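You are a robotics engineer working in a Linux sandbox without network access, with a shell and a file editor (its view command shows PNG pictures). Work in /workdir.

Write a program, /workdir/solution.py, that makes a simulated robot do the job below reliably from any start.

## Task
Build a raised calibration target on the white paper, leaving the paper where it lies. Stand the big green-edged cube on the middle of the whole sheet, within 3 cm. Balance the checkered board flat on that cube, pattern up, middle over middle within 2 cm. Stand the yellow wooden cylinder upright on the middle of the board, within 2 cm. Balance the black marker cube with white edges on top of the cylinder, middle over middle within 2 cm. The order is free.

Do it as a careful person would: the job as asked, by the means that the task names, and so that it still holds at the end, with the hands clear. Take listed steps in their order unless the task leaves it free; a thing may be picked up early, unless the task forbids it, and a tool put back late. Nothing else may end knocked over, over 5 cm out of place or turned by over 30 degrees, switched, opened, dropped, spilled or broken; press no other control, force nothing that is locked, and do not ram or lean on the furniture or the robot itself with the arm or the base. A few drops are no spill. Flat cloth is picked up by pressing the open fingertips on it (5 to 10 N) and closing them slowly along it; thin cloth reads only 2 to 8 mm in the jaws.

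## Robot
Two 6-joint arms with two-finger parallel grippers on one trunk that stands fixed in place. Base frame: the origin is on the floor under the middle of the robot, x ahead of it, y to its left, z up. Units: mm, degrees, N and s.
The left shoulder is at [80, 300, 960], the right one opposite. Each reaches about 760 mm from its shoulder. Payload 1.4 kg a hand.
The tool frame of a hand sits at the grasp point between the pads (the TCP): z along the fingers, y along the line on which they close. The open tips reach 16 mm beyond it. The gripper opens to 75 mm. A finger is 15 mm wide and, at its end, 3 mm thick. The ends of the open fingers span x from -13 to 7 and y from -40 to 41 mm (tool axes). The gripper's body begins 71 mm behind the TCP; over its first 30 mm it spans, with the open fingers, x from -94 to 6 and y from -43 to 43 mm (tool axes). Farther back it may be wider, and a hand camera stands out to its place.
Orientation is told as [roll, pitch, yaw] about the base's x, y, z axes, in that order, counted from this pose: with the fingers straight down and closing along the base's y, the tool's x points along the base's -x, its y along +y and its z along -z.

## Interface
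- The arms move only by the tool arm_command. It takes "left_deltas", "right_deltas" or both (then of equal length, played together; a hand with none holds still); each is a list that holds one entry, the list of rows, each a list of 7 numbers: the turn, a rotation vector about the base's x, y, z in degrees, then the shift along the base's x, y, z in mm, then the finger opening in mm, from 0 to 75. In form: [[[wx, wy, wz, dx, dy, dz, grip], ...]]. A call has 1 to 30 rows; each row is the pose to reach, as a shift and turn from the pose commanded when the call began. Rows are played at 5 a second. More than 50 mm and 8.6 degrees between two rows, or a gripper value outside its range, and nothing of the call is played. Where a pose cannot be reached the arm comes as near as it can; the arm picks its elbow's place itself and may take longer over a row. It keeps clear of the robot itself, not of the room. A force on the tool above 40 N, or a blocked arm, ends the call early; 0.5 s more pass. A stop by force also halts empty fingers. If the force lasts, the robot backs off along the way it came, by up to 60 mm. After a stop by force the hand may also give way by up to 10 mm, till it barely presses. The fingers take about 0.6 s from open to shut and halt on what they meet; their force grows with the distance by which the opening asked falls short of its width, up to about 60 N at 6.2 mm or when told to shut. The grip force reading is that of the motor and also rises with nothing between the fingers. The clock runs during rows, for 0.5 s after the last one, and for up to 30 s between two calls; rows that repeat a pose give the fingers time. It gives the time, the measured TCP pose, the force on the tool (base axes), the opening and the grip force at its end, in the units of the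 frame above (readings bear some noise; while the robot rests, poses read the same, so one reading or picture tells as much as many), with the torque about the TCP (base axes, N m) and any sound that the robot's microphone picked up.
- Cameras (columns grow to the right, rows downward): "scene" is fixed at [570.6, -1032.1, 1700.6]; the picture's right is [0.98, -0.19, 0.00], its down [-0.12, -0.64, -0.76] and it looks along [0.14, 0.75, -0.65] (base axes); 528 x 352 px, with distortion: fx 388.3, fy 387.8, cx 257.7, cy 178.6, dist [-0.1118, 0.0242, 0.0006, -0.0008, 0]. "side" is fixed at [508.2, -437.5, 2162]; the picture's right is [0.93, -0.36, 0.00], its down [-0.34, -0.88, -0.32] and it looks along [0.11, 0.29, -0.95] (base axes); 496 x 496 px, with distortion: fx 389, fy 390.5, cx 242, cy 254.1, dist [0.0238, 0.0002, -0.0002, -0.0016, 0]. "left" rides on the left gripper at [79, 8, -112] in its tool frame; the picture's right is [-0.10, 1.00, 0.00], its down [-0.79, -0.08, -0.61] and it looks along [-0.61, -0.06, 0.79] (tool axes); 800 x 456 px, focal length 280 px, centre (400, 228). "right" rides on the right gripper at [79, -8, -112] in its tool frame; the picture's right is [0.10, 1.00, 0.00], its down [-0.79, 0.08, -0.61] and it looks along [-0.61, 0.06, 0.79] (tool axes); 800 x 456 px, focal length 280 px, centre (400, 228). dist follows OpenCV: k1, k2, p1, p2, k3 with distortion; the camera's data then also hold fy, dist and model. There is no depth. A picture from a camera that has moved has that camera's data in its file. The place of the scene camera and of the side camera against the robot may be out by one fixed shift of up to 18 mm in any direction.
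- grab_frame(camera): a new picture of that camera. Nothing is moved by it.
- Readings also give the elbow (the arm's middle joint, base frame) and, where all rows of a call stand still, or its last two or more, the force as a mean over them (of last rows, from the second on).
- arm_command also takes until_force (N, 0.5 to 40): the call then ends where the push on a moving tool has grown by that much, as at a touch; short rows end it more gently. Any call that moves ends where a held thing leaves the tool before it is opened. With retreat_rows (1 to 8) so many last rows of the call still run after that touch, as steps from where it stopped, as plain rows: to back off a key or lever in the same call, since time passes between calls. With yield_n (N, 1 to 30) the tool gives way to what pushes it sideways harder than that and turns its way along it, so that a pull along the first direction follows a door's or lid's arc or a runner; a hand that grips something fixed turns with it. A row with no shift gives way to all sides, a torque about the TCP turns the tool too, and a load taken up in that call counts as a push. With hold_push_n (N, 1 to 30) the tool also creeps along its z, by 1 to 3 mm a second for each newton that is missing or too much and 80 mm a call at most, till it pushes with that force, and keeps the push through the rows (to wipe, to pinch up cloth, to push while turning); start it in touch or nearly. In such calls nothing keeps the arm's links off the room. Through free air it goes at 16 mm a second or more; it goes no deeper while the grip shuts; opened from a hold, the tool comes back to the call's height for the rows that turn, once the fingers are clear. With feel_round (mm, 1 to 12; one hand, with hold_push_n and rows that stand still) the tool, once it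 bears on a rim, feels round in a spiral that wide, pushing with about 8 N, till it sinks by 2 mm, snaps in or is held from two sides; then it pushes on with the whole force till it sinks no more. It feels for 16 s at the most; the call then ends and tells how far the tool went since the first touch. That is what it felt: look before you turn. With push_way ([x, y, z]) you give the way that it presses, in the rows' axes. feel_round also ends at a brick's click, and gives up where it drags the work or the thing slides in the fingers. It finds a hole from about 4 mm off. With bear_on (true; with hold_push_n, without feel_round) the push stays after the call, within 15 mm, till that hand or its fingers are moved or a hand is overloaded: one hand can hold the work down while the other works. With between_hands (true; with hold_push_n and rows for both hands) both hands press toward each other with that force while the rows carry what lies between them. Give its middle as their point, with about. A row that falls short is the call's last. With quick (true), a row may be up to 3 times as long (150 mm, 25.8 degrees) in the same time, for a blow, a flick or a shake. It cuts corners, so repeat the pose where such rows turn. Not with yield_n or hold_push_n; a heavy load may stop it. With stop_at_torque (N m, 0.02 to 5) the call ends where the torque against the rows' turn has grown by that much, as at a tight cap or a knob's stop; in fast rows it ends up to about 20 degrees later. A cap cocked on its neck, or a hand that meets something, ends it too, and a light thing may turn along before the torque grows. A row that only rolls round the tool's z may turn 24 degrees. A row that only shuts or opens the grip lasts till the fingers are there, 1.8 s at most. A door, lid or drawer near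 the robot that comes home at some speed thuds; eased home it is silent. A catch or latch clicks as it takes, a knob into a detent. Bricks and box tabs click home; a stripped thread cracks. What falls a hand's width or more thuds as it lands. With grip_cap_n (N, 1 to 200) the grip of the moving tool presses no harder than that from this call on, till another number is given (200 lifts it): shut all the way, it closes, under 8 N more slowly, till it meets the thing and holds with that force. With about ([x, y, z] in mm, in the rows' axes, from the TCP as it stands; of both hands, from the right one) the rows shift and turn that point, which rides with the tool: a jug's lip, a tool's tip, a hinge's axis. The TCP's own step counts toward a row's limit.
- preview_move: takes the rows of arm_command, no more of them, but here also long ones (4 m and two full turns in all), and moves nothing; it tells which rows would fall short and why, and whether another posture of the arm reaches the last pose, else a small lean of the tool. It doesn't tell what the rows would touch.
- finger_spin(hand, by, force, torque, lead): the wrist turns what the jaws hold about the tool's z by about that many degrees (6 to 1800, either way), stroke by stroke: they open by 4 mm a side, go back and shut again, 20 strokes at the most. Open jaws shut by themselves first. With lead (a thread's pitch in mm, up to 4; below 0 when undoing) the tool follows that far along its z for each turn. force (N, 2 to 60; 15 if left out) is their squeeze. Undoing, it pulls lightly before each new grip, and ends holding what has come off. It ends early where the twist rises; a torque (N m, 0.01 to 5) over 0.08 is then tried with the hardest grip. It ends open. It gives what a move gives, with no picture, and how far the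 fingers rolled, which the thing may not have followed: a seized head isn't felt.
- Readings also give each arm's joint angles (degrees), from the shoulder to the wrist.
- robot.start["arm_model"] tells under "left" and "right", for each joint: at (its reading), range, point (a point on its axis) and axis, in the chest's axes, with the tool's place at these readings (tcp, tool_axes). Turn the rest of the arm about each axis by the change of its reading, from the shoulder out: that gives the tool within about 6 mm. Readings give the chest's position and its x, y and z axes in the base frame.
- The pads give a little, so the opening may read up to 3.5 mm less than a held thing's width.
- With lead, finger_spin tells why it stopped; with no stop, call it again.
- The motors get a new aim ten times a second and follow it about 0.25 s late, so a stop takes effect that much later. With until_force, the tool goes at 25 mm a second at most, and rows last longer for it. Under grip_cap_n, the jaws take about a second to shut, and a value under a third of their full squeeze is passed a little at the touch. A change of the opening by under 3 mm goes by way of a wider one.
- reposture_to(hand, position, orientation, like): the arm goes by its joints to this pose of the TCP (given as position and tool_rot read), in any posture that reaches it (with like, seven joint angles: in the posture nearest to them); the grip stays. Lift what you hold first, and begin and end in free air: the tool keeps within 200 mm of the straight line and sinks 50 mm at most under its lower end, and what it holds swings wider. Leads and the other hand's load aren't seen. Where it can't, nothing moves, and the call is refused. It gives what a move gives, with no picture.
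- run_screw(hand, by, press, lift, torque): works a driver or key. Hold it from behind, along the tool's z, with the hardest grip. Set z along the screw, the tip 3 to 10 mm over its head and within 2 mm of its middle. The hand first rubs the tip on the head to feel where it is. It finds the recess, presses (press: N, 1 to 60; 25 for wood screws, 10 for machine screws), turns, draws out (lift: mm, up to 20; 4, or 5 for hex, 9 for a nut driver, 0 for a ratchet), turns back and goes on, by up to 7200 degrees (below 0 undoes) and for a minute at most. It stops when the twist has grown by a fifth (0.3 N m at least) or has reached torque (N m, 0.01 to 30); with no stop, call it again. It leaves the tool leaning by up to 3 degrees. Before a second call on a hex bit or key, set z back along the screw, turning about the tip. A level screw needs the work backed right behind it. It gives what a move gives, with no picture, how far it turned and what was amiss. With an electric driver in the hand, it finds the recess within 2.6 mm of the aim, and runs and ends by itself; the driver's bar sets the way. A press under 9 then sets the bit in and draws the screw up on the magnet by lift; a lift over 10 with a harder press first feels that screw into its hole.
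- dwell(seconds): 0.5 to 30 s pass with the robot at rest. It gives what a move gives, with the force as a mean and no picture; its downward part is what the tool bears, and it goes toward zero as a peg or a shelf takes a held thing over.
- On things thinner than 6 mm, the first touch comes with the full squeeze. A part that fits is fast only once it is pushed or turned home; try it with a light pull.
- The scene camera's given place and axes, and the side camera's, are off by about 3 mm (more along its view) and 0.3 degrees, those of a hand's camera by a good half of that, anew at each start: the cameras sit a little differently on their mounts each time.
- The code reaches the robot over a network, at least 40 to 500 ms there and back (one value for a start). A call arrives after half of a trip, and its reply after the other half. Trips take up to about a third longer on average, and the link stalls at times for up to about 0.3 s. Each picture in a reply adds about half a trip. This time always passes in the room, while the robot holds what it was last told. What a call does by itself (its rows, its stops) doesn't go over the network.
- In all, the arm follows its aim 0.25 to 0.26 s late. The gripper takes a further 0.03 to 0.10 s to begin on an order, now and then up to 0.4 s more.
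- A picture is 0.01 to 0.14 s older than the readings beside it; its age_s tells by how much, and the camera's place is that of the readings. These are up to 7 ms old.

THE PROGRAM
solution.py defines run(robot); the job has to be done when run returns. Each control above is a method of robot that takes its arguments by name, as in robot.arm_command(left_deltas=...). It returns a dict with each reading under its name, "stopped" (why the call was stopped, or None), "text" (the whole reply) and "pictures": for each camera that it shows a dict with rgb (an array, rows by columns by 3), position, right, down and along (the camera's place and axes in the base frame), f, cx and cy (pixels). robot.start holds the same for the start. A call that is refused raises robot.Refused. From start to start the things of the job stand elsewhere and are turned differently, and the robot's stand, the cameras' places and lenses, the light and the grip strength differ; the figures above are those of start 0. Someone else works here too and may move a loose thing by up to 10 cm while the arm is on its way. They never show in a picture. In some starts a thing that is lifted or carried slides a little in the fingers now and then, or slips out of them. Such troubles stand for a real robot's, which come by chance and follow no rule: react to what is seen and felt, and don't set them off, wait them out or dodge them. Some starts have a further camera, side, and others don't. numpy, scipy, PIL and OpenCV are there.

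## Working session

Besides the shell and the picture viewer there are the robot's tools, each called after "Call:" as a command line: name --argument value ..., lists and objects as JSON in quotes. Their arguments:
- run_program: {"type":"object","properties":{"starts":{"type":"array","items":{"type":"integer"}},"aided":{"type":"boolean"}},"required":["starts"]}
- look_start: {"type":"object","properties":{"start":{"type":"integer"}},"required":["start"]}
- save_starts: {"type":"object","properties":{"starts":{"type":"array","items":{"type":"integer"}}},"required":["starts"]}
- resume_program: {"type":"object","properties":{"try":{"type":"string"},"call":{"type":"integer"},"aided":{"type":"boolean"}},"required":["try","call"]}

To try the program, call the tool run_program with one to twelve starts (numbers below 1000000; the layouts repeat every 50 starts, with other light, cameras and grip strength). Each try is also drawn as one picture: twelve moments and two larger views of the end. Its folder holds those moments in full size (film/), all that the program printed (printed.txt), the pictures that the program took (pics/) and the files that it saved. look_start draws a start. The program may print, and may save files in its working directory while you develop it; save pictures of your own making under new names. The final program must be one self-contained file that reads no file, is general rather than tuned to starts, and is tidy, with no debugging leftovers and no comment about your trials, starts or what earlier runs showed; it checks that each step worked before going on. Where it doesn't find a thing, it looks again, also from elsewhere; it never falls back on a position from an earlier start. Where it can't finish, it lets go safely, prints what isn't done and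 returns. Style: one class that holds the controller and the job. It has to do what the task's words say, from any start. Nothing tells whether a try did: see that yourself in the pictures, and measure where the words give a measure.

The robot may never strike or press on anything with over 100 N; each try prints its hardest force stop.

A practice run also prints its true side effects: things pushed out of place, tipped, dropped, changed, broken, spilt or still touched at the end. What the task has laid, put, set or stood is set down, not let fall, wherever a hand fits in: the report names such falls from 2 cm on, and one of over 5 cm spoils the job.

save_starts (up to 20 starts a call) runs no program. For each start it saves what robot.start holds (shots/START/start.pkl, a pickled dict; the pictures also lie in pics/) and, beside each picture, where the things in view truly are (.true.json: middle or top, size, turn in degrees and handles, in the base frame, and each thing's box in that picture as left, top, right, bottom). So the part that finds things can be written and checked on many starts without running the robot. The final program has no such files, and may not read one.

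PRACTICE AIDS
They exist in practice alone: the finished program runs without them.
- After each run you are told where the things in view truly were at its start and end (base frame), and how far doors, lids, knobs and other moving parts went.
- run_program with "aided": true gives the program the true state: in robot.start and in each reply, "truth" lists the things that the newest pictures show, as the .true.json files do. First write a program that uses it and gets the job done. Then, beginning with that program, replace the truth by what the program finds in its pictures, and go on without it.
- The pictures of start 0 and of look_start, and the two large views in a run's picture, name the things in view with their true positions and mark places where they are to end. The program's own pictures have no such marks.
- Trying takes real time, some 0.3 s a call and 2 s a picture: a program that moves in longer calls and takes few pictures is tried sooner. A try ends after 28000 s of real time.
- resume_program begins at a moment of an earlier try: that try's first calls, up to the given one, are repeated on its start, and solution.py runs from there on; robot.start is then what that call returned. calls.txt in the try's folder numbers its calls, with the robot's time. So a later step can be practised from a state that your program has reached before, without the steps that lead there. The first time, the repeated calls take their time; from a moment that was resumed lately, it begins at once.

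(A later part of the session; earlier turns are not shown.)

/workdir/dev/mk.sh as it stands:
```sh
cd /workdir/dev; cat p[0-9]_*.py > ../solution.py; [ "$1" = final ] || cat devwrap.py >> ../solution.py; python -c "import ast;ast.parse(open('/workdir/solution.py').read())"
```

```bash
cd /workdir; for s in 807 707 857; do echo == $s; awk '/PLAN cylinder direct/{f=1} f' runs/052_start$s/log.txt | head -26 | cut -c1-190; done
```

```text
== 807
[134 281s] PLAN cylinder direct left ease 0.80 pitch 64 heading -7 offsets [10.5  2.3  inf  inf] grip [-7.2  0.  15.5]
[135 287s]    travel r miss [ 0.9  0.9  0.4 -0.1  0.1  0.2] F [ 2. -2.  4.] w 74.9 at [ 296. -502. 1027.] el 104
[136 288s]    fingers l 75.0 74.3 0.0 [0. 0. 0. 0. 0. 0.]
[137 294s]    travel l miss [-0.5 -0.2 -2.  -0.   0.2 -0.1] F [-4.  5. -1.] w 74.3 at [559. -76. 992.] el 61
[138 294s] look43 l  pap[-11.1  -4.8   0.6] gre[-11.   -4.3   0.4] cyl[-9.5 -4.5 -0.1] blu[-12.   -5.5  -0.3]
[139 297s]    glide l miss [-0.5  0.3 -2.7  0.1 -0.   0.2] F [ 0. -2.  3.] w 74.3 at [559. -76. 932.] el 71
[140 297s] look44 l  pap[-11.   -4.8   0.6] gre[-11.   -4.2   0.4] cyl[-9.6 -4.5 -0. ] blu[-12.   -5.5  -0.3]
[141 301s]    glide l miss [-0.9  0.5 -3.2  0.1  0.4 -0.1] F [-6.  5.  0.] w 74.3 at [603. -83. 910.] el 55
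[142 303s]    glide l miss [ 0.4 -1.1  1.6  0.  -0.2 -0.2] F [-5.  5. -0.] w 74.3 at [603. -83. 910.] el 55
[143 303s] look45 l  pap[-11.   -4.8   0.6] gre[-11.   -4.2   0.4] cyl[-9.7 -4.4 -0. ] blu[-11.8  -5.5  -0.3]
[144 306s]    fingers l 0 34.4 59.4 [ 1.  -0.2  2.  -0.1 -0.3  0.1]
[145 308s]    glide l miss [-0.2  1.4 -2.7  0.5  0.4  0.1] F [-1.  0. -3.] w 34.4 at [604. -85. 943.] el 50
[146 313s]    travel l miss [ 0.3  1.1 -1.3  0.2  0.   0. ] F [ 8. -2.  1.] w 34.4 at [ 700.  120. 1020.] el 45
[147 313s] look46 l  boa[-10.7  -2.7   0.4] cyl[-9.4 -3.4  0.4]t0/1 blu[-11.8  -5.6  -0.3] grip[ 2.  -0.  -0.4  0.   0.1 -0. ]
[148 315s]    glide l miss [ 0.   0.4  0.1  0.   0.1 -0.2] F [ 7. -2.  2.] w 34.4 at [ 702.  121. 1002.] el 49
[149 315s] look47 l  boa[-10.6  -2.5   0.4] cyl[-8.7 -3.3 -0.2] blu[-11.8  -5.6  -0.3] grip[-0.  -0.  -0.  -0.   0.2  0.1]
[150 318s]    glide l miss [ 0.4 -1.5  1.3 -0.1 -0.2  0. ] F [ 8. -3.  2.] w 34.4 at [702. 121. 990.] el 53
[151 320s]    glide l miss [ 1.5 -0.5  6.4 -0.3 -1.1 -0. ] F [ 9. -3.  2.] w 34.4 at [702. 120. 984.] el 54
[152 322s]    unload l miss [ 0.9 -0.  -0.2 -0.1 -0.4  0.1] F [ 2. -1.  0.] w 34.4 at [704. 119. 991.] el 55
[153 324s]    fingers l 75.0 74.6 0.1 [-1.2  0.1 -1.1  0.1  0.4 -0.1]
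[154 327s]    glide l miss [ 0.4  0.7 -0.8 -0.  -0.   0.1] F [ 7. -2.  1.] w 74.6 at [ 651.  134. 1014.] el 75
[155 327s] look48 l  boa[-11.2  -3.2   0.4] cyl[-9.6 -2.7  0.4] blu[-12.   -5.8  -0.3]
[155 327s] PLAN marker relay left ease 0.99 pitch 32 heading -40 offsets [10.6  0.8  3.6  inf] grip [0. 0. 3.]
[156 329s]    fingers l 75.0 74.6 0.0 [-0.1 -0.2 -0.3 -0.  -0.1 -0.1]
[157 332s]    travel l miss [ 0.2  0.5  4.7 -0.  -0.4 -0. ] F [-2.  1. -2.] w 74.6 at [535. 184. 990.] el 61
[158 332s] look49 l  pap[-11.   -4.8   0.6] boa[-11.6  -3.9   0.4] gre[-12.   -3.3   0.4] mar[-11.   -3.2   0. ] edge 465.6
== 707
[130 260s] PLAN cylinder direct left ease 1.07 pitch 80 heading 0 offsets [7.6 2.1 inf inf] grip [0. 0. 8.]
[131 267s]    travel r miss [-0.1 -2.7 -1.   0.2  0.2  0.2] F [ 2. -1.  2.] w 74.9 at [ 293. -504. 1027.] el 104
[132 268s]    fingers l 75.0 75.2 0.0 [-0.3 -0.3  0.3  0.   0.  -0. ]
[133 273s]    travel l miss [ 2.1 -0.9  0.6 -0.3 -0.2  0.1] F [-2.  3.  1.] w 75.2 at [512. -36. 972.] el 99
[134 273s] look41 l  gre[-12.5  -6.    0.2] cyl[-12.1  -4.7  -0.1] blu[-14.3  -7.1  -0.1]
[135 276s]    glide l miss [-1.6 -0.8 -0.4  0.3  0.1 -0.1] F [ 0. -0.  2.] w 75.2 at [512. -37. 912.] el 104
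[136 276s] look42 l  gre[-12.6  -6.    0.2] mar[-12.7  -4.4   0. ] cyl[-12.   -4.8  -0. ]
[137 279s]    glide l miss [-1.3  0.6 -2.7 -0.   0.1 -0.1] F [-4.  3.  2.] w 75.2 at [561. -37. 903.] el 93
[138 281s]    glide l miss [1.3 0.3 0.4 0.2 0.2 0. ] F [-2.  1.  0.] w 75.2 at [561. -37. 903.] el 92
[139 281s] look43 l  cyl[-12.   -4.5  -0. ]
[140 284s]    fingers l 0 34.2 59.8 [-0.2  0.2  0.2  0.5 -0.  -0. ]
[141 286s]    glide l miss [-0.4  1.8 -4.   0.2  0.2  0.1] F [-1. -0. -3.] w 34.2 at [562. -37. 933.] el 91
[142 291s]    travel l miss [ 0.1  2.  -5.5  0.2  0.4  0.3] F [-2. -0. -1.] w 34.2 at [ 714.  116. 1012.] el 60
[143 291s] look44 l  boa[-14.4  -3.8   0.3] cyl[-11.   -6.4   1.1]t0/1 grip[-1.3 -1.1  0.9  0.   0.3 -0.3]
[144 297s]    glide l miss [-0.2 -0.6 -0.5  0.  -0.   0.1] F [ 1. -0.  2.] w 34.2 at [712. 119. 991.] el 64
[145 297s] look45 l  grip[0. 0. 0. 0. 0. 0.]
[146 305s]    travel r miss [-0.1 -0.3 -0.7  0.1  0.1 -0.4] F [-4. -4. -3.] w 74.9 at [ 510.   -2. 1096.] el 65
[147 305s] look46 r  pap[-13.2  -6.1   0.7] boa[-14.   -5.8   0.3] gre[-12.6  -6.    0.2] mar[-12.7  -4.4  -0. ] cyl[-10.   -3.1  -0.8] grip[ 2.3  2.4  0.4  0.1 -0.2 -0.4] edge 467.4
[148 308s]    glide l miss [ 1.   0.4  0.5 -0.  -0.3 -0.1] F [4. 0. 2.] w 34.2 at [711. 115. 981.] el 65
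[149 310s]    glide l miss [ 1.6 -1.   6.8 -0.2 -1.2  0.1] F [1. 0. 3.] w 34.2 at [712. 115. 975.] el 65
[150 312s]    unload l miss [ 0.3  0.5  0.7 -0.1 -0.   0. ] F [-4.  1. -0.] w 34.2 at [714. 114. 982.] el 65
[151 314s]    fingers l 75.0 75.2 0.1 [ 0.   0.7  0.3  0.  -0.   0.1]
[152 317s]    glide l miss [ 0.8  0.3 -1.5 -0.2  0.2  0.2] F [ 6. -1. -1.] w 75.2 at [668. 153. 992.] el 85
[153 317s] look47 l  gre[-12.4  -5.8   0.2] cyl[-11.8  -6.1   0.5] blu[-14.3  -7.   -0.1]
[153 317s] PLAN marker relay left ease 0.99 pitch 32 heading -40 offsets [7.6 1.3 3.4 inf] grip [0. 0. 3.]
[154 323s]    travel r miss [ 2.4  0.7 -0.6 -0.1  0.   0.6] F [ 3. -1.  2.] w 74.9 at [ 294. -504. 1027.] el 104
== 857
[146 308s] PLAN cylinder direct left ease 0.80 pitch 64 heading -7 offsets [9.8 2.6 inf inf] grip [-7.2  0.  15.5]
[147 314s]    travel r miss [ 0.8 -0.   0.2 -0.2  0.   0.4] F [ 3. -2.  2.] w 74.9 at [ 301. -502. 1028.] el 104
[148 315s]    fingers l 75.0 74.6 0.1 [ 0.1 -0.2  0.1 -0.1 -0.1  0. ]
[149 320s]    travel l miss [-0.4  0.6 -1.3 -0.1  0.2 -0.2] F [-4.  5. -1.] w 74.6 at [562. -75. 992.] el 61
[150 320s] look47 l  pap[-9.8 -0.1  0.8] gre[-9.6  0.2  0.4] cyl[-6.3 -0.7 -0.1] blu[-7.8 -1.3 -0. ]
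[151 324s]    glide l miss [-0.9  0.3 -3.3  0.3  0.5 -0. ] F [1. 0. 2.] w 74.6 at [562. -75. 932.] el 70
[152 324s] look48 l  pap[-9.8 -0.1  0.8] mar[-9.8  0.3 -0. ] cyl[-6.5 -0.8 -0.1] blu[-7.6 -1.3 -0. ]
[153 328s]    glide l miss [-1.6  1.6 -3.4  0.3  0.5  0.1] F [-7.  6.  0.] w 74.6 at [606. -82. 910.] el 54
[154 330s]    glide l miss [ 1.  -1.3 -0.4 -0.2 -0.3 -0.3] F [-2.  2.  0.] w 74.6 at [606. -82. 910.] el 54
[155 330s] look49 l  pap[-9.7 -0.1  0.8] gre[-9.5  0.3  0.4] mar[-9.7  0.3 -0. ] cyl[-6.8 -0.7 -0. ] blu[-7.4 -1.3 -0. ]
[156 333s]    fingers l 0 34.7 59.6 [ 0.2  0.4 -0.1 -0.  -0.   0.1]
[157 336s]    glide l miss [ 1.3 -0.3  1.3 -0.1 -0.1  0. ] F [-1.  0. -2.] w 34.7 at [607. -85. 940.] el 48
[158 340s]    travel l miss [ 0.   0.4 -2.8 -0.   0.2  0.2] F [ 9. -2.  3.] w 34.7 at [ 703.  122. 1018.] el 44
[159 340s] look50 l  boa[-8.6  1.3  0.4] cyl[-6.3  0.8  0.8]t0/1 blu[-7.6 -1.3 -0. ] grip[ 0.   0.5 -0.8 -0.2  0.1  0.5]
[160 346s]    glide l miss [-0.4  0.2 -2.1 -0.2  0.4  0.1] F [ 7. -3.  0.] w 34.7 at [705. 122. 998.] el 49
[161 346s] look51 l  boa[-8.7  1.6  0.4] cyl[-6.1  1.3  0.6] blu[-7.5 -1.4 -0. ] grip[-0.1 -0.   0.1 -0.   0.2  0.1]
[162 352s]    glide l miss [-0.2  0.2  3.4 -0.2 -0.4 -0.2] F [ 4. -2.  0.] w 34.5 at [705. 123. 986.] el 53
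[163 355s]    glide l miss [-0.8 -2.5  0.4 -0.3  0.  -0.1] F [-3.  1. -0.] w 34.5 at [705. 123. 986.] el 52
[164 357s]    glide l miss [ 4.1 -0.9  7.  -0.4 -1.6 -0. ] F [ 2. -1.  4.] w 34.5 at [704. 120. 980.] el 54
[165 359s]    unload l miss [ 0.6  0.6  0.5 -0.1 -0.2 -0.1] F [-5.  2. -1.] w 34.5 at [708. 119. 987.] el 54
[166 361s]    fingers l 75.0 75.0 0.0 [ 0.  -0.2  0.2  0.  -0.1  0.1]
[167 364s]    glide l miss [-0.6 -0.  -1.2 -0.1 -0.1  0. ] F [ 7. -2.  0.] w 75.0 at [ 656.  135. 1012.] el 76
[168 364s] look52 l  boa[-10.6   1.7   0.5] cyl[-5.9  0.1  0.5] blu[-8.  -1.4 -0. ]
[168 364s] PLAN marker direct left ease 0.99 pitch 76 heading 0 offsets [9.9 1.5 8.1 inf] grip [0. 0. 3.]
[169 366s]    fingers l 75.0 75.0 0.1 [-0.2 -0.2 -0.   0.   0.   0. ]
[170 368s]    travel l miss [ 0.1  0.9 -0.6 -0.   0.1 -0.1] F [ 4. -2.  0.] w 75.0 at [510.  50. 960.] el 116
```

```bash
cd /workdir; for s in 807 707 857; do echo == $s; grep "PLAN\|Setback\|TROUBLE" runs/052_start$s/log.txt | cut -c1-130; done; cd dev; sh mk.sh final; cp ../solution.py final_053.py; awk 'length>120' ../solution.py | wc -l; python3 -m pyflakes ../solution.py 2>&1 | head; grep -n "open(\|pickle\|imwrite\|truth" ../solution.py; wc -l ../solution.py
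```

```text
== 807
[24 52s] PLAN green direct left ease 0.58 pitch 59 heading -29 offsets [inf inf inf inf] grip [ 0.  0. 13.]
[46 102s] PLAN board pull right ease 1.04 pitch 36 heading 0 offsets [11.7  inf  inf  inf] grip 
[69 148s] PLAN board pull right ease 1.04 pitch 22 heading 0 offsets [10.9  inf  inf  inf] grip 
[83 171s] PLAN board direct right ease 0.88 pitch 69 heading 0 offsets [10.9  inf  inf  inf] grip [-39.3 -39.    0. ]
[114 230s] PLAN cylinder relay right ease 0.71 pitch 63 heading 23 offsets [10.2  2.1  inf  inf] grip [-7.2  0.  15.5]
[134 281s] PLAN cylinder direct left ease 0.80 pitch 64 heading -7 offsets [10.5  2.3  inf  inf] grip [-7.2  0.  15.5]
[155 327s] PLAN marker relay left ease 0.99 pitch 32 heading -40 offsets [10.6  0.8  3.6  inf] grip [0. 0. 3.]
[173 360s] PLAN marker direct left ease 0.99 pitch 75 heading 0 offsets [10.6  1.8  3.8  inf] grip [0. 0. 3.]
== 707
[24 50s] PLAN green direct left ease 0.77 pitch 59 heading -29 offsets [inf inf inf inf] grip [-8.7  0.  18. ]
[44 92s] PLAN board pull right ease 1.04 pitch 36 heading 0 offsets [7.8 inf inf inf] grip 
[67 136s] PLAN board pull right ease 1.04 pitch 22 heading 0 offsets [8.1 inf inf inf] grip 
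[82 160s] PLAN board direct left ease 0.96 pitch 83 heading -75 offsets [8.1 inf inf inf] grip [-59. -39.   0.]
[110 219s] PLAN cylinder relay right ease 0.68 pitch 63 heading 23 offsets [8.4 2.5 inf inf] grip [-7.2  0.  15.5]
[130 260s] PLAN cylinder direct left ease 1.07 pitch 80 heading 0 offsets [7.6 2.1 inf inf] grip [0. 0. 8.]
[153 317s] PLAN marker relay left ease 0.99 pitch 32 heading -40 offsets [7.6 1.3 3.4 inf] grip [0. 0. 3.]
[174 358s] PLAN marker direct left ease 0.99 pitch 76 heading 0 offsets [7.6 2.3 2.6 inf] grip [0. 0. 3.]
== 857
[24 51s] PLAN marker relay left ease 0.99 pitch 35 heading -40 offsets [inf inf inf inf] grip [0. 0. 3.]
[44 93s] PLAN green direct left ease 0.88 pitch 59 heading -29 offsets [inf inf inf inf] grip [ 0.  0. 13.]
[63 132s] PLAN board pull right ease 1.04 pitch 36 heading 0 offsets [9.7 inf inf inf] grip 
[83 171s] PLAN board pull right ease 1.04 pitch 18 heading 0 offsets [9.5 inf inf inf] grip 
[98 195s] PLAN board direct left ease 0.99 pitch 83 heading -75 offsets [9.6 inf inf inf] grip [-59. -39.   0.]
[124 255s] PLAN cylinder relay right ease 0.68 pitch 63 heading 24 offsets [9.4 3.  inf inf] grip [-7.2  0.  15.5]
[146 308s] PLAN cylinder direct left ease 0.80 pitch 64 heading -7 offsets [9.8 2.6 inf inf] grip [-7.2  0.  15.5]
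[168 364s] PLAN marker direct left ease 0.99 pitch 76 heading 0 offsets [9.9 1.5 8.1 inf] grip [0. 0. 3.]
0
python3.13: No module named pyflakes
1728 ../solution.py
```

Call:
run_program --starts '[912,913,914,915,916,917,918,919,920,921,922,923]'

```text
start 912: the program ran to its end; ended at 312 s after 155 calls; force stops 0; side effects: none; picture: runs/053_start912/film.png
truly, at the start (base frame, mm): test cube middle [455.0, 260.0, 890.0], turned -130.0 degrees; workbench top top [764.0, -30.0, 860.0], turned -90.0 degrees; calibration board middle [442.0, -366.0, 869.0], turned -90.0 degrees; wooden cylinder middle [685.0, -256.0, 895.0], turned 73.0 degrees; marker cube middle [476.0, -1.0, 885.0], turned 171.0 degrees; test cube middle [666.0, -350.0, 880.0], turned -90.0 degrees; paper sheet middle [630.0, 20.0, 860.0], its own corners [[527.0, 163.0, 860.0], [517.0, -116.0, 861.0], [733.0, -123.0, 860.0], [743.0, 156.0, 861.0]], 100% lying open
truly, at the end (base frame, mm): test cube middle [632.0, 17.0, 890.0], turned -130.0 degrees; workbench top top [764.0, -30.0, 860.0], turned -90.0 degrees; calibration board middle [634.0, 18.0, 929.0], turned -80.0 degrees; wooden cylinder middle [636.0, 20.0, 973.0], turned 58.0 degrees; marker cube middle [636.0, 20.0, 1033.0], turned 156.0 degrees; test cube middle [666.0, -350.0, 880.0], turned -90.0 degrees
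Done: the green cube is 2 mm from the middle of the paper.
Done: the checkered board is 2 mm from the middle of the green cube.
Done: the cylinder is 5 mm from the middle of the checkered board.
Done: the marker cube is 1 mm from the middle of the cylinder.

start 913: the program ran to its end; ended at 333 s after 134 calls; force stops 0; side effects: none; picture: runs/053_start913/film.png
truly, at the start (base frame, mm): test cube middle [410.0, 228.0, 890.0], turned -1.0 degrees; workbench top top [714.0, -80.0, 860.0], turned -90.0 degrees; calibration board middle [455.0, -342.0, 869.0], turned -90.0 degrees; wooden cylinder middle [613.0, -256.0, 895.0], turned 70.0 degrees; marker cube middle [426.0, 92.0, 885.0], turned 81.0 degrees; test cube middle [622.0, -400.0, 880.0], turned -90.0 degrees; paper sheet middle [580.0, -30.0, 860.0], its own corners [[477.0, 113.0, 860.0], [467.0, -166.0, 861.0], [683.0, -173.0, 860.0], [693.0, 106.0, 861.0]], 100% lying open
truly, at the end (base frame, mm): test cube middle [580.0, -31.0, 890.0], turned 42.0 degrees; workbench top top [714.0, -80.0, 860.0], turned -90.0 degrees; calibration board middle [578.0, -31.0, 929.0], turned 0.0 degrees; wooden cylinder middle [580.0, -30.0, 973.0], turned 125.0 degrees; marker cube middle [581.0, -30.0, 1033.0], turned 114.0 degrees; test cube middle [622.0, -400.0, 880.0], turned -90.0 degrees
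Done: the green cube is 1 mm from the middle of the paper.
Done: the checkered board is 3 mm from the middle of the green cube.
Done: the cylinder is 4 mm from the middle of the checkered board.
Done: the marker cube is 1 mm from the middle of the cylinder.

start 914: the program ran to its end; ended at 333 s after 153 calls; force stops 0; side effects: none; picture: runs/053_start914/film.png
truly, at the start (base frame, mm): test cube middle [521.0, 372.0, 890.0], turned 11.0 degrees; workbench top top [764.0, -30.0, 860.0], turned -90.0 degrees; calibration board middle [543.0, -305.0, 869.0], turned -90.0 degrees; wooden cylinder middle [619.0, -175.0, 895.0], turned 162.0 degrees; marker cube middle [408.0, -23.0, 885.0], turned -84.0 degrees; test cube middle [676.0, -350.0, 880.0], turned -90.0 degrees; paper sheet middle [630.0, 20.0, 860.0], its own corners [[527.0, 163.0, 860.0], [517.0, -116.0, 861.0], [733.0, -123.0, 860.0], [743.0, 156.0, 861.0]], 100% lying open
truly, at the end (base frame, mm): test cube middle [630.0, 18.0, 890.0], turned -24.0 degrees; workbench top top [764.0, -30.0, 860.0], turned -90.0 degrees; calibration board middle [629.0, 19.0, 929.0], turned -88.0 degrees; wooden cylinder middle [632.0, 22.0, 973.0], turned -119.0 degrees; marker cube middle [637.0, 19.0, 1033.0], turned -114.0 degrees; test cube middle [676.0, -350.0, 880.0], turned -90.0 degrees
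Done: the green cube is 2 mm from the middle of the paper.
Done: the checkered board is 1 mm from the middle of the green cube.
Done: the cylinder is 5 mm from the middle of the checkered board.
Done: the marker cube is 4 mm from the middle of the cylinder.

start 915: the program ran to its end; ended at 323 s after 135 calls; force stops 0; side effects: none; picture: runs/053_start915/film.png
truly, at the start (base frame, mm): test cube middle [488.0, 375.0, 890.0], turned -99.0 degrees; workbench top top [764.0, -30.0, 860.0], turned -90.0 degrees; calibration board middle [499.0, -348.0, 869.0], turned -90.0 degrees; wooden cylinder middle [690.0, -227.0, 895.0], turned -162.0 degrees; marker cube middle [426.0, 20.0, 885.0], turned -64.0 degrees; test cube middle [679.0, -350.0, 880.0], turned -90.0 degrees; paper sheet middle [630.0, 20.0, 860.0], its own corners [[527.0, 163.0, 860.0], [517.0, -116.0, 861.0], [733.0, -123.0, 860.0], [743.0, 156.0, 861.0]], 100% lying open
truly, at the end (base frame, mm): test cube middle [619.0, 31.0, 890.0], turned -135.0 degrees; workbench top top [764.0, -30.0, 860.0], turned -90.0 degrees; calibration board middle [620.0, 31.0, 929.0], turned -88.0 degrees; wooden cylinder middle [622.0, 33.0, 973.0], turned -102.0 degrees; marker cube middle [625.0, 32.0, 1033.0], turned -113.0 degrees; test cube middle [679.0, -350.0, 880.0], turned -90.0 degrees
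Done: the green cube is 15 mm from the middle of the paper.
Done: the checkered board is 0 mm from the middle of the green cube.
Done: the cylinder is 4 mm from the middle of the checkered board.
Done: the marker cube is 1 mm from the middle of the cylinder.

start 916: the program ran to its end; ended at 348 s after 152 calls; force stops 0; side effects: none; picture: runs/053_start916/film.png
truly, at the start (base frame, mm): test cube middle [420.0, 271.0, 890.0], turned -160.0 degrees; workbench top top [764.0, -130.0, 860.0], turned -90.0 degrees; calibration board middle [457.0, -248.0, 869.0], turned -90.0 degrees; wooden cylinder middle [659.0, -289.0, 895.0], turned -144.0 degrees; marker cube middle [487.0, 16.0, 885.0], turned -14.0 degrees; test cube middle [654.0, -450.0, 880.0], turned -90.0 degrees; paper sheet middle [630.0, -80.0, 860.0], its own corners [[527.0, 63.0, 860.0], [517.0, -216.0, 861.0], [733.0, -223.0, 860.0], [743.0, 56.0, 861.0]], 100% lying open
truly, at the end (base frame, mm): test cube middle [632.0, -79.0, 890.0], turned -78.0 degrees; workbench top top [764.0, -130.0, 860.0], turned -90.0 degrees; calibration board middle [632.0, -79.0, 929.0], turned -8.0 degrees; wooden cylinder middle [636.0, -77.0, 973.0], turned -160.0 degrees; marker cube middle [641.0, -76.0, 1033.0], turned 24.0 degrees; test cube middle [654.0, -450.0, 880.0], turned -90.0 degrees
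Done: the green cube is 2 mm from the middle of the paper.
Done: the checkered board is 2 mm from the middle of the green cube.
Done: the cylinder is 6 mm from the middle of the checkered board.
Done: the marker cube is 5 mm from the middle of the cylinder.

start 917: the program ran to its end; ended at 272 s after 133 calls; force stops 0; side effects: none; picture: runs/053_start917/film.png
truly, at the start (base frame, mm): test cube middle [416.0, 254.0, 890.0], turned -96.0 degrees; workbench top top [764.0, -130.0, 860.0], turned -90.0 degrees; calibration board middle [442.0, -420.0, 869.0], turned -90.0 degrees; wooden cylinder middle [642.0, -393.0, 895.0], turned 48.0 degrees; marker cube middle [456.0, -1.0, 885.0], turned 83.0 degrees; test cube middle [660.0, -450.0, 880.0], turned -90.0 degrees; paper sheet middle [630.0, -80.0, 860.0], its own corners [[527.0, 63.0, 860.0], [517.0, -216.0, 861.0], [733.0, -223.0, 860.0], [743.0, 56.0, 861.0]], 100% lying open
truly, at the end (base frame, mm): test cube middle [630.0, -81.0, 890.0], turned -130.0 degrees; workbench top top [764.0, -130.0, 860.0], turned -90.0 degrees; calibration board middle [631.0, -80.0, 929.0], turned -89.0 degrees; wooden cylinder middle [633.0, -81.0, 973.0], turned 120.0 degrees; marker cube middle [634.0, -80.0, 1033.0], turned 114.0 degrees; test cube middle [660.0, -450.0, 880.0], turned -90.0 degrees
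Done: the green cube is 1 mm from the middle of the paper.
Done: the checkered board is 0 mm from the middle of the green cube.
Done: the cylinder is 3 mm from the middle of the checkered board.
Done: the marker cube is 1 mm from the middle of the cylinder.

start 918: the program ran to its end; ended at 380 s after 172 calls; force stops 0; side effects: none; picture: runs/053_start918/film.png
truly, at the start (base frame, mm): test cube middle [505.0, 274.0, 890.0], turned -136.0 degrees; workbench top top [764.0, -130.0, 860.0], turned -90.0 degrees; calibration board middle [535.0, -358.0, 869.0], turned -90.0 degrees; wooden cylinder middle [678.0, -298.0, 895.0], turned -160.0 degrees; marker cube middle [483.0, -31.0, 885.0], turned -150.0 degrees; test cube middle [675.0, -450.0, 880.0], turned -90.0 degrees; paper sheet middle [630.0, -80.0, 860.0], its own corners [[527.0, 63.0, 860.0], [517.0, -216.0, 861.0], [733.0, -223.0, 860.0], [743.0, 56.0, 861.0]], 100% lying open
truly, at the end (base frame, mm): test cube middle [631.0, -80.0, 890.0], turned 155.0 degrees; workbench top top [764.0, -130.0, 860.0], turned -90.0 degrees; calibration board middle [630.0, -80.0, 929.0], turned -95.0 degrees; wooden cylinder middle [633.0, -77.0, 973.0], turned -171.0 degrees; marker cube middle [637.0, -76.0, 1033.0], turned -163.0 degrees; test cube middle [675.0, -450.0, 880.0], turned -90.0 degrees
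truly, parts that move: clear button slides from 0 (shut) to 3 (open) mm: -0 at the start, -0 to -0 on the way, -0 at the end
Done: the green cube is 1 mm from the middle of the paper.
Done: the checkered board is 2 mm from the middle of the green cube.
Done: the cylinder is 6 mm from the middle of the checkered board.
Done: the marker cube is 3 mm from the middle of the cylinder.

start 919: the program ran to its end; ended at 397 s after 170 calls; force stops 0; side effects: none; picture: runs/053_start919/film.png
truly, at the start (base frame, mm): test cube middle [530.0, 237.0, 890.0], turned -105.0 degrees; workbench top top [864.0, -130.0, 860.0], turned -90.0 degrees; calibration board middle [556.0, -188.0, 869.0], turned -90.0 degrees; wooden cylinder middle [751.0, -283.0, 895.0], turned 127.0 degrees; marker cube middle [505.0, 42.0, 885.0], turned 110.0 degrees; paper sheet middle [730.0, -80.0, 860.0], its own corners [[627.0, 63.0, 860.0], [617.0, -216.0, 861.0], [833.0, -223.0, 860.0], [843.0, 56.0, 861.0]], 100% lying open; test cube middle [784.0, -450.0, 880.0], turned -90.0 degrees
truly, at the end (base frame, mm): test cube middle [714.0, -88.0, 890.0], turned 179.0 degrees; workbench top top [864.0, -130.0, 860.0], turned -90.0 degrees; calibration board middle [714.0, -88.0, 929.0], turned -81.0 degrees; wooden cylinder middle [716.0, -87.0, 973.0], turned 135.0 degrees; marker cube middle [720.0, -87.0, 1033.0], turned 106.0 degrees
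Done: the green cube is 17 mm from the middle of the paper.
Done: the checkered board is 1 mm from the middle of the green cube.
Done: the cylinder is 4 mm from the middle of the checkered board.
Done: the marker cube is 2 mm from the middle of the cylinder.

start 920: the program ran to its end; ended at 330 s after 137 calls; force stops 0; side effects: none; picture: runs/053_start920/film.png
truly, at the start (base frame, mm): test cube middle [461.0, 276.0, 890.0], turned -122.0 degrees; workbench top top [764.0, 20.0, 860.0], turned -90.0 degrees; calibration board middle [426.0, -136.0, 869.0], turned -90.0 degrees; wooden cylinder middle [607.0, -226.0, 895.0], turned 10.0 degrees; marker cube middle [425.0, 90.0, 885.0], turned -29.0 degrees; test cube middle [674.0, -300.0, 880.0], turned -90.0 degrees; paper sheet middle [630.0, 70.0, 860.0], its own corners [[527.0, 213.0, 860.0], [517.0, -66.0, 861.0], [733.0, -73.0, 860.0], [743.0, 206.0, 861.0]], 100% lying open
truly, at the end (base frame, mm): test cube middle [632.0, 69.0, 890.0], turned 138.0 degrees; workbench top top [764.0, 20.0, 860.0], turned -90.0 degrees; calibration board middle [633.0, 70.0, 929.0], turned -104.0 degrees; wooden cylinder middle [636.0, 70.0, 973.0], turned -30.0 degrees; marker cube middle [638.0, 70.0, 1033.0], turned -24.0 degrees; test cube middle [674.0, -300.0, 880.0], turned -90.0 degrees
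Done: the green cube is 2 mm from the middle of the paper.
Done: the checkered board is 2 mm from the middle of the green cube.
Done: the cylinder is 5 mm from the middle of the checkered board.
Done: the marker cube is 1 mm from the middle of the cylinder.

start 921: the program ran to its end; ended at 271 s after 131 calls; force stops 0; side effects: none; picture: runs/053_start921/film.png
truly, at the start (base frame, mm): test cube middle [523.0, 291.0, 890.0], turned 73.0 degrees; workbench top top [714.0, 20.0, 860.0], turned -90.0 degrees; calibration board middle [404.0, -242.0, 869.0], turned -90.0 degrees; wooden cylinder middle [711.0, -119.0, 895.0], turned 15.0 degrees; marker cube middle [394.0, 195.0, 885.0], turned 13.0 degrees; test cube middle [622.0, -300.0, 880.0], turned -90.0 degrees
truly, at the end (base frame, mm): test cube middle [584.0, 69.0, 890.0], turned 75.0 degrees; workbench top top [714.0, 20.0, 860.0], turned -90.0 degrees; calibration board middle [584.0, 72.0, 929.0], turned -23.0 degrees; wooden cylinder middle [586.0, 74.0, 973.0], turned 31.0 degrees; marker cube middle [586.0, 74.0, 1033.0], turned -24.0 degrees; test cube middle [622.0, -300.0, 880.0], turned -90.0 degrees
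Done: the green cube is 3 mm from the middle of the paper.
Done: the checkered board is 4 mm from the middle of the green cube.
Done: the cylinder is 3 mm from the middle of the checkered board.
Done: the marker cube is 1 mm from the middle of the cylinder.

start 922: the program ran to its end; ended at 341 s after 150 calls; force stops 0; side effects: none; picture: runs/053_start922/film.png
truly, at the start (base frame, mm): test cube middle [416.0, 301.0, 890.0], turned 93.0 degrees; workbench top top [764.0, 70.0, 860.0], turned -90.0 degrees; calibration board middle [434.0, -265.0, 869.0], turned -90.0 degrees; wooden cylinder middle [633.0, -149.0, 895.0], turned 125.0 degrees; marker cube middle [419.0, 109.0, 885.0], turned -7.0 degrees; paper sheet middle [630.0, 120.0, 860.0], its own corners [[527.0, 263.0, 860.0], [517.0, -16.0, 861.0], [733.0, -23.0, 860.0], [743.0, 256.0, 861.0]], 100% lying open; test cube middle [646.0, -250.0, 880.0], turned -90.0 degrees
truly, at the end (base frame, mm): workbench top top [764.0, 70.0, 860.0], turned -90.0 degrees; calibration board middle [635.0, 119.0, 929.0], turned -79.0 degrees; wooden cylinder middle [642.0, 116.0, 973.0], turned 100.0 degrees; marker cube middle [645.0, 114.0, 1033.0], turned -15.0 degrees; test cube middle [646.0, -250.0, 880.0], turned -90.0 degrees
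Done: the green cube is 2 mm from the middle of the paper.
Done: the checkered board is 2 mm from the middle of the green cube.
Done: the cylinder is 9 mm from the middle of the checkered board.
Done: the marker cube is 2 mm from the middle of the cylinder.

start 923: the program ran to its end; ended at 275 s after 134 calls; force stops 0; side effects: none; picture: runs/053_start923/film.png
truly, at the start (base frame, mm): test cube middle [525.0, 258.0, 890.0], turned 123.0 degrees; workbench top top [764.0, -30.0, 860.0], turned -90.0 degrees; calibration board middle [452.0, -330.0, 869.0], turned -90.0 degrees; wooden cylinder middle [591.0, -295.0, 895.0], turned -68.0 degrees; marker cube middle [426.0, 172.0, 885.0], turned -117.0 degrees; test cube middle [651.0, -350.0, 880.0], turned -90.0 degrees; paper sheet middle [630.0, 20.0, 860.0], its own corners [[527.0, 163.0, 860.0], [517.0, -116.0, 861.0], [733.0, -123.0, 860.0], [743.0, 156.0, 861.0]], 100% lying open
truly, at the end (base frame, mm): test cube middle [629.0, 19.0, 890.0], turned 148.0 degrees; workbench top top [764.0, -30.0, 860.0], turned -90.0 degrees; calibration board middle [629.0, 19.0, 929.0], turned 8.0 degrees; wooden cylinder middle [635.0, 21.0, 973.0], turned 27.0 degrees; marker cube middle [637.0, 19.0, 1033.0], turned -114.0 degrees; test cube middle [651.0, -350.0, 880.0], turned -90.0 degrees
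Done: the green cube is 1 mm from the middle of the paper.
Done: the checkered board is 3 mm from the middle of the green cube.
Done: the cylinder is 8 mm from the middle of the checkered board.
Done: the marker cube is 1 mm from the middle of the cylinder.
```

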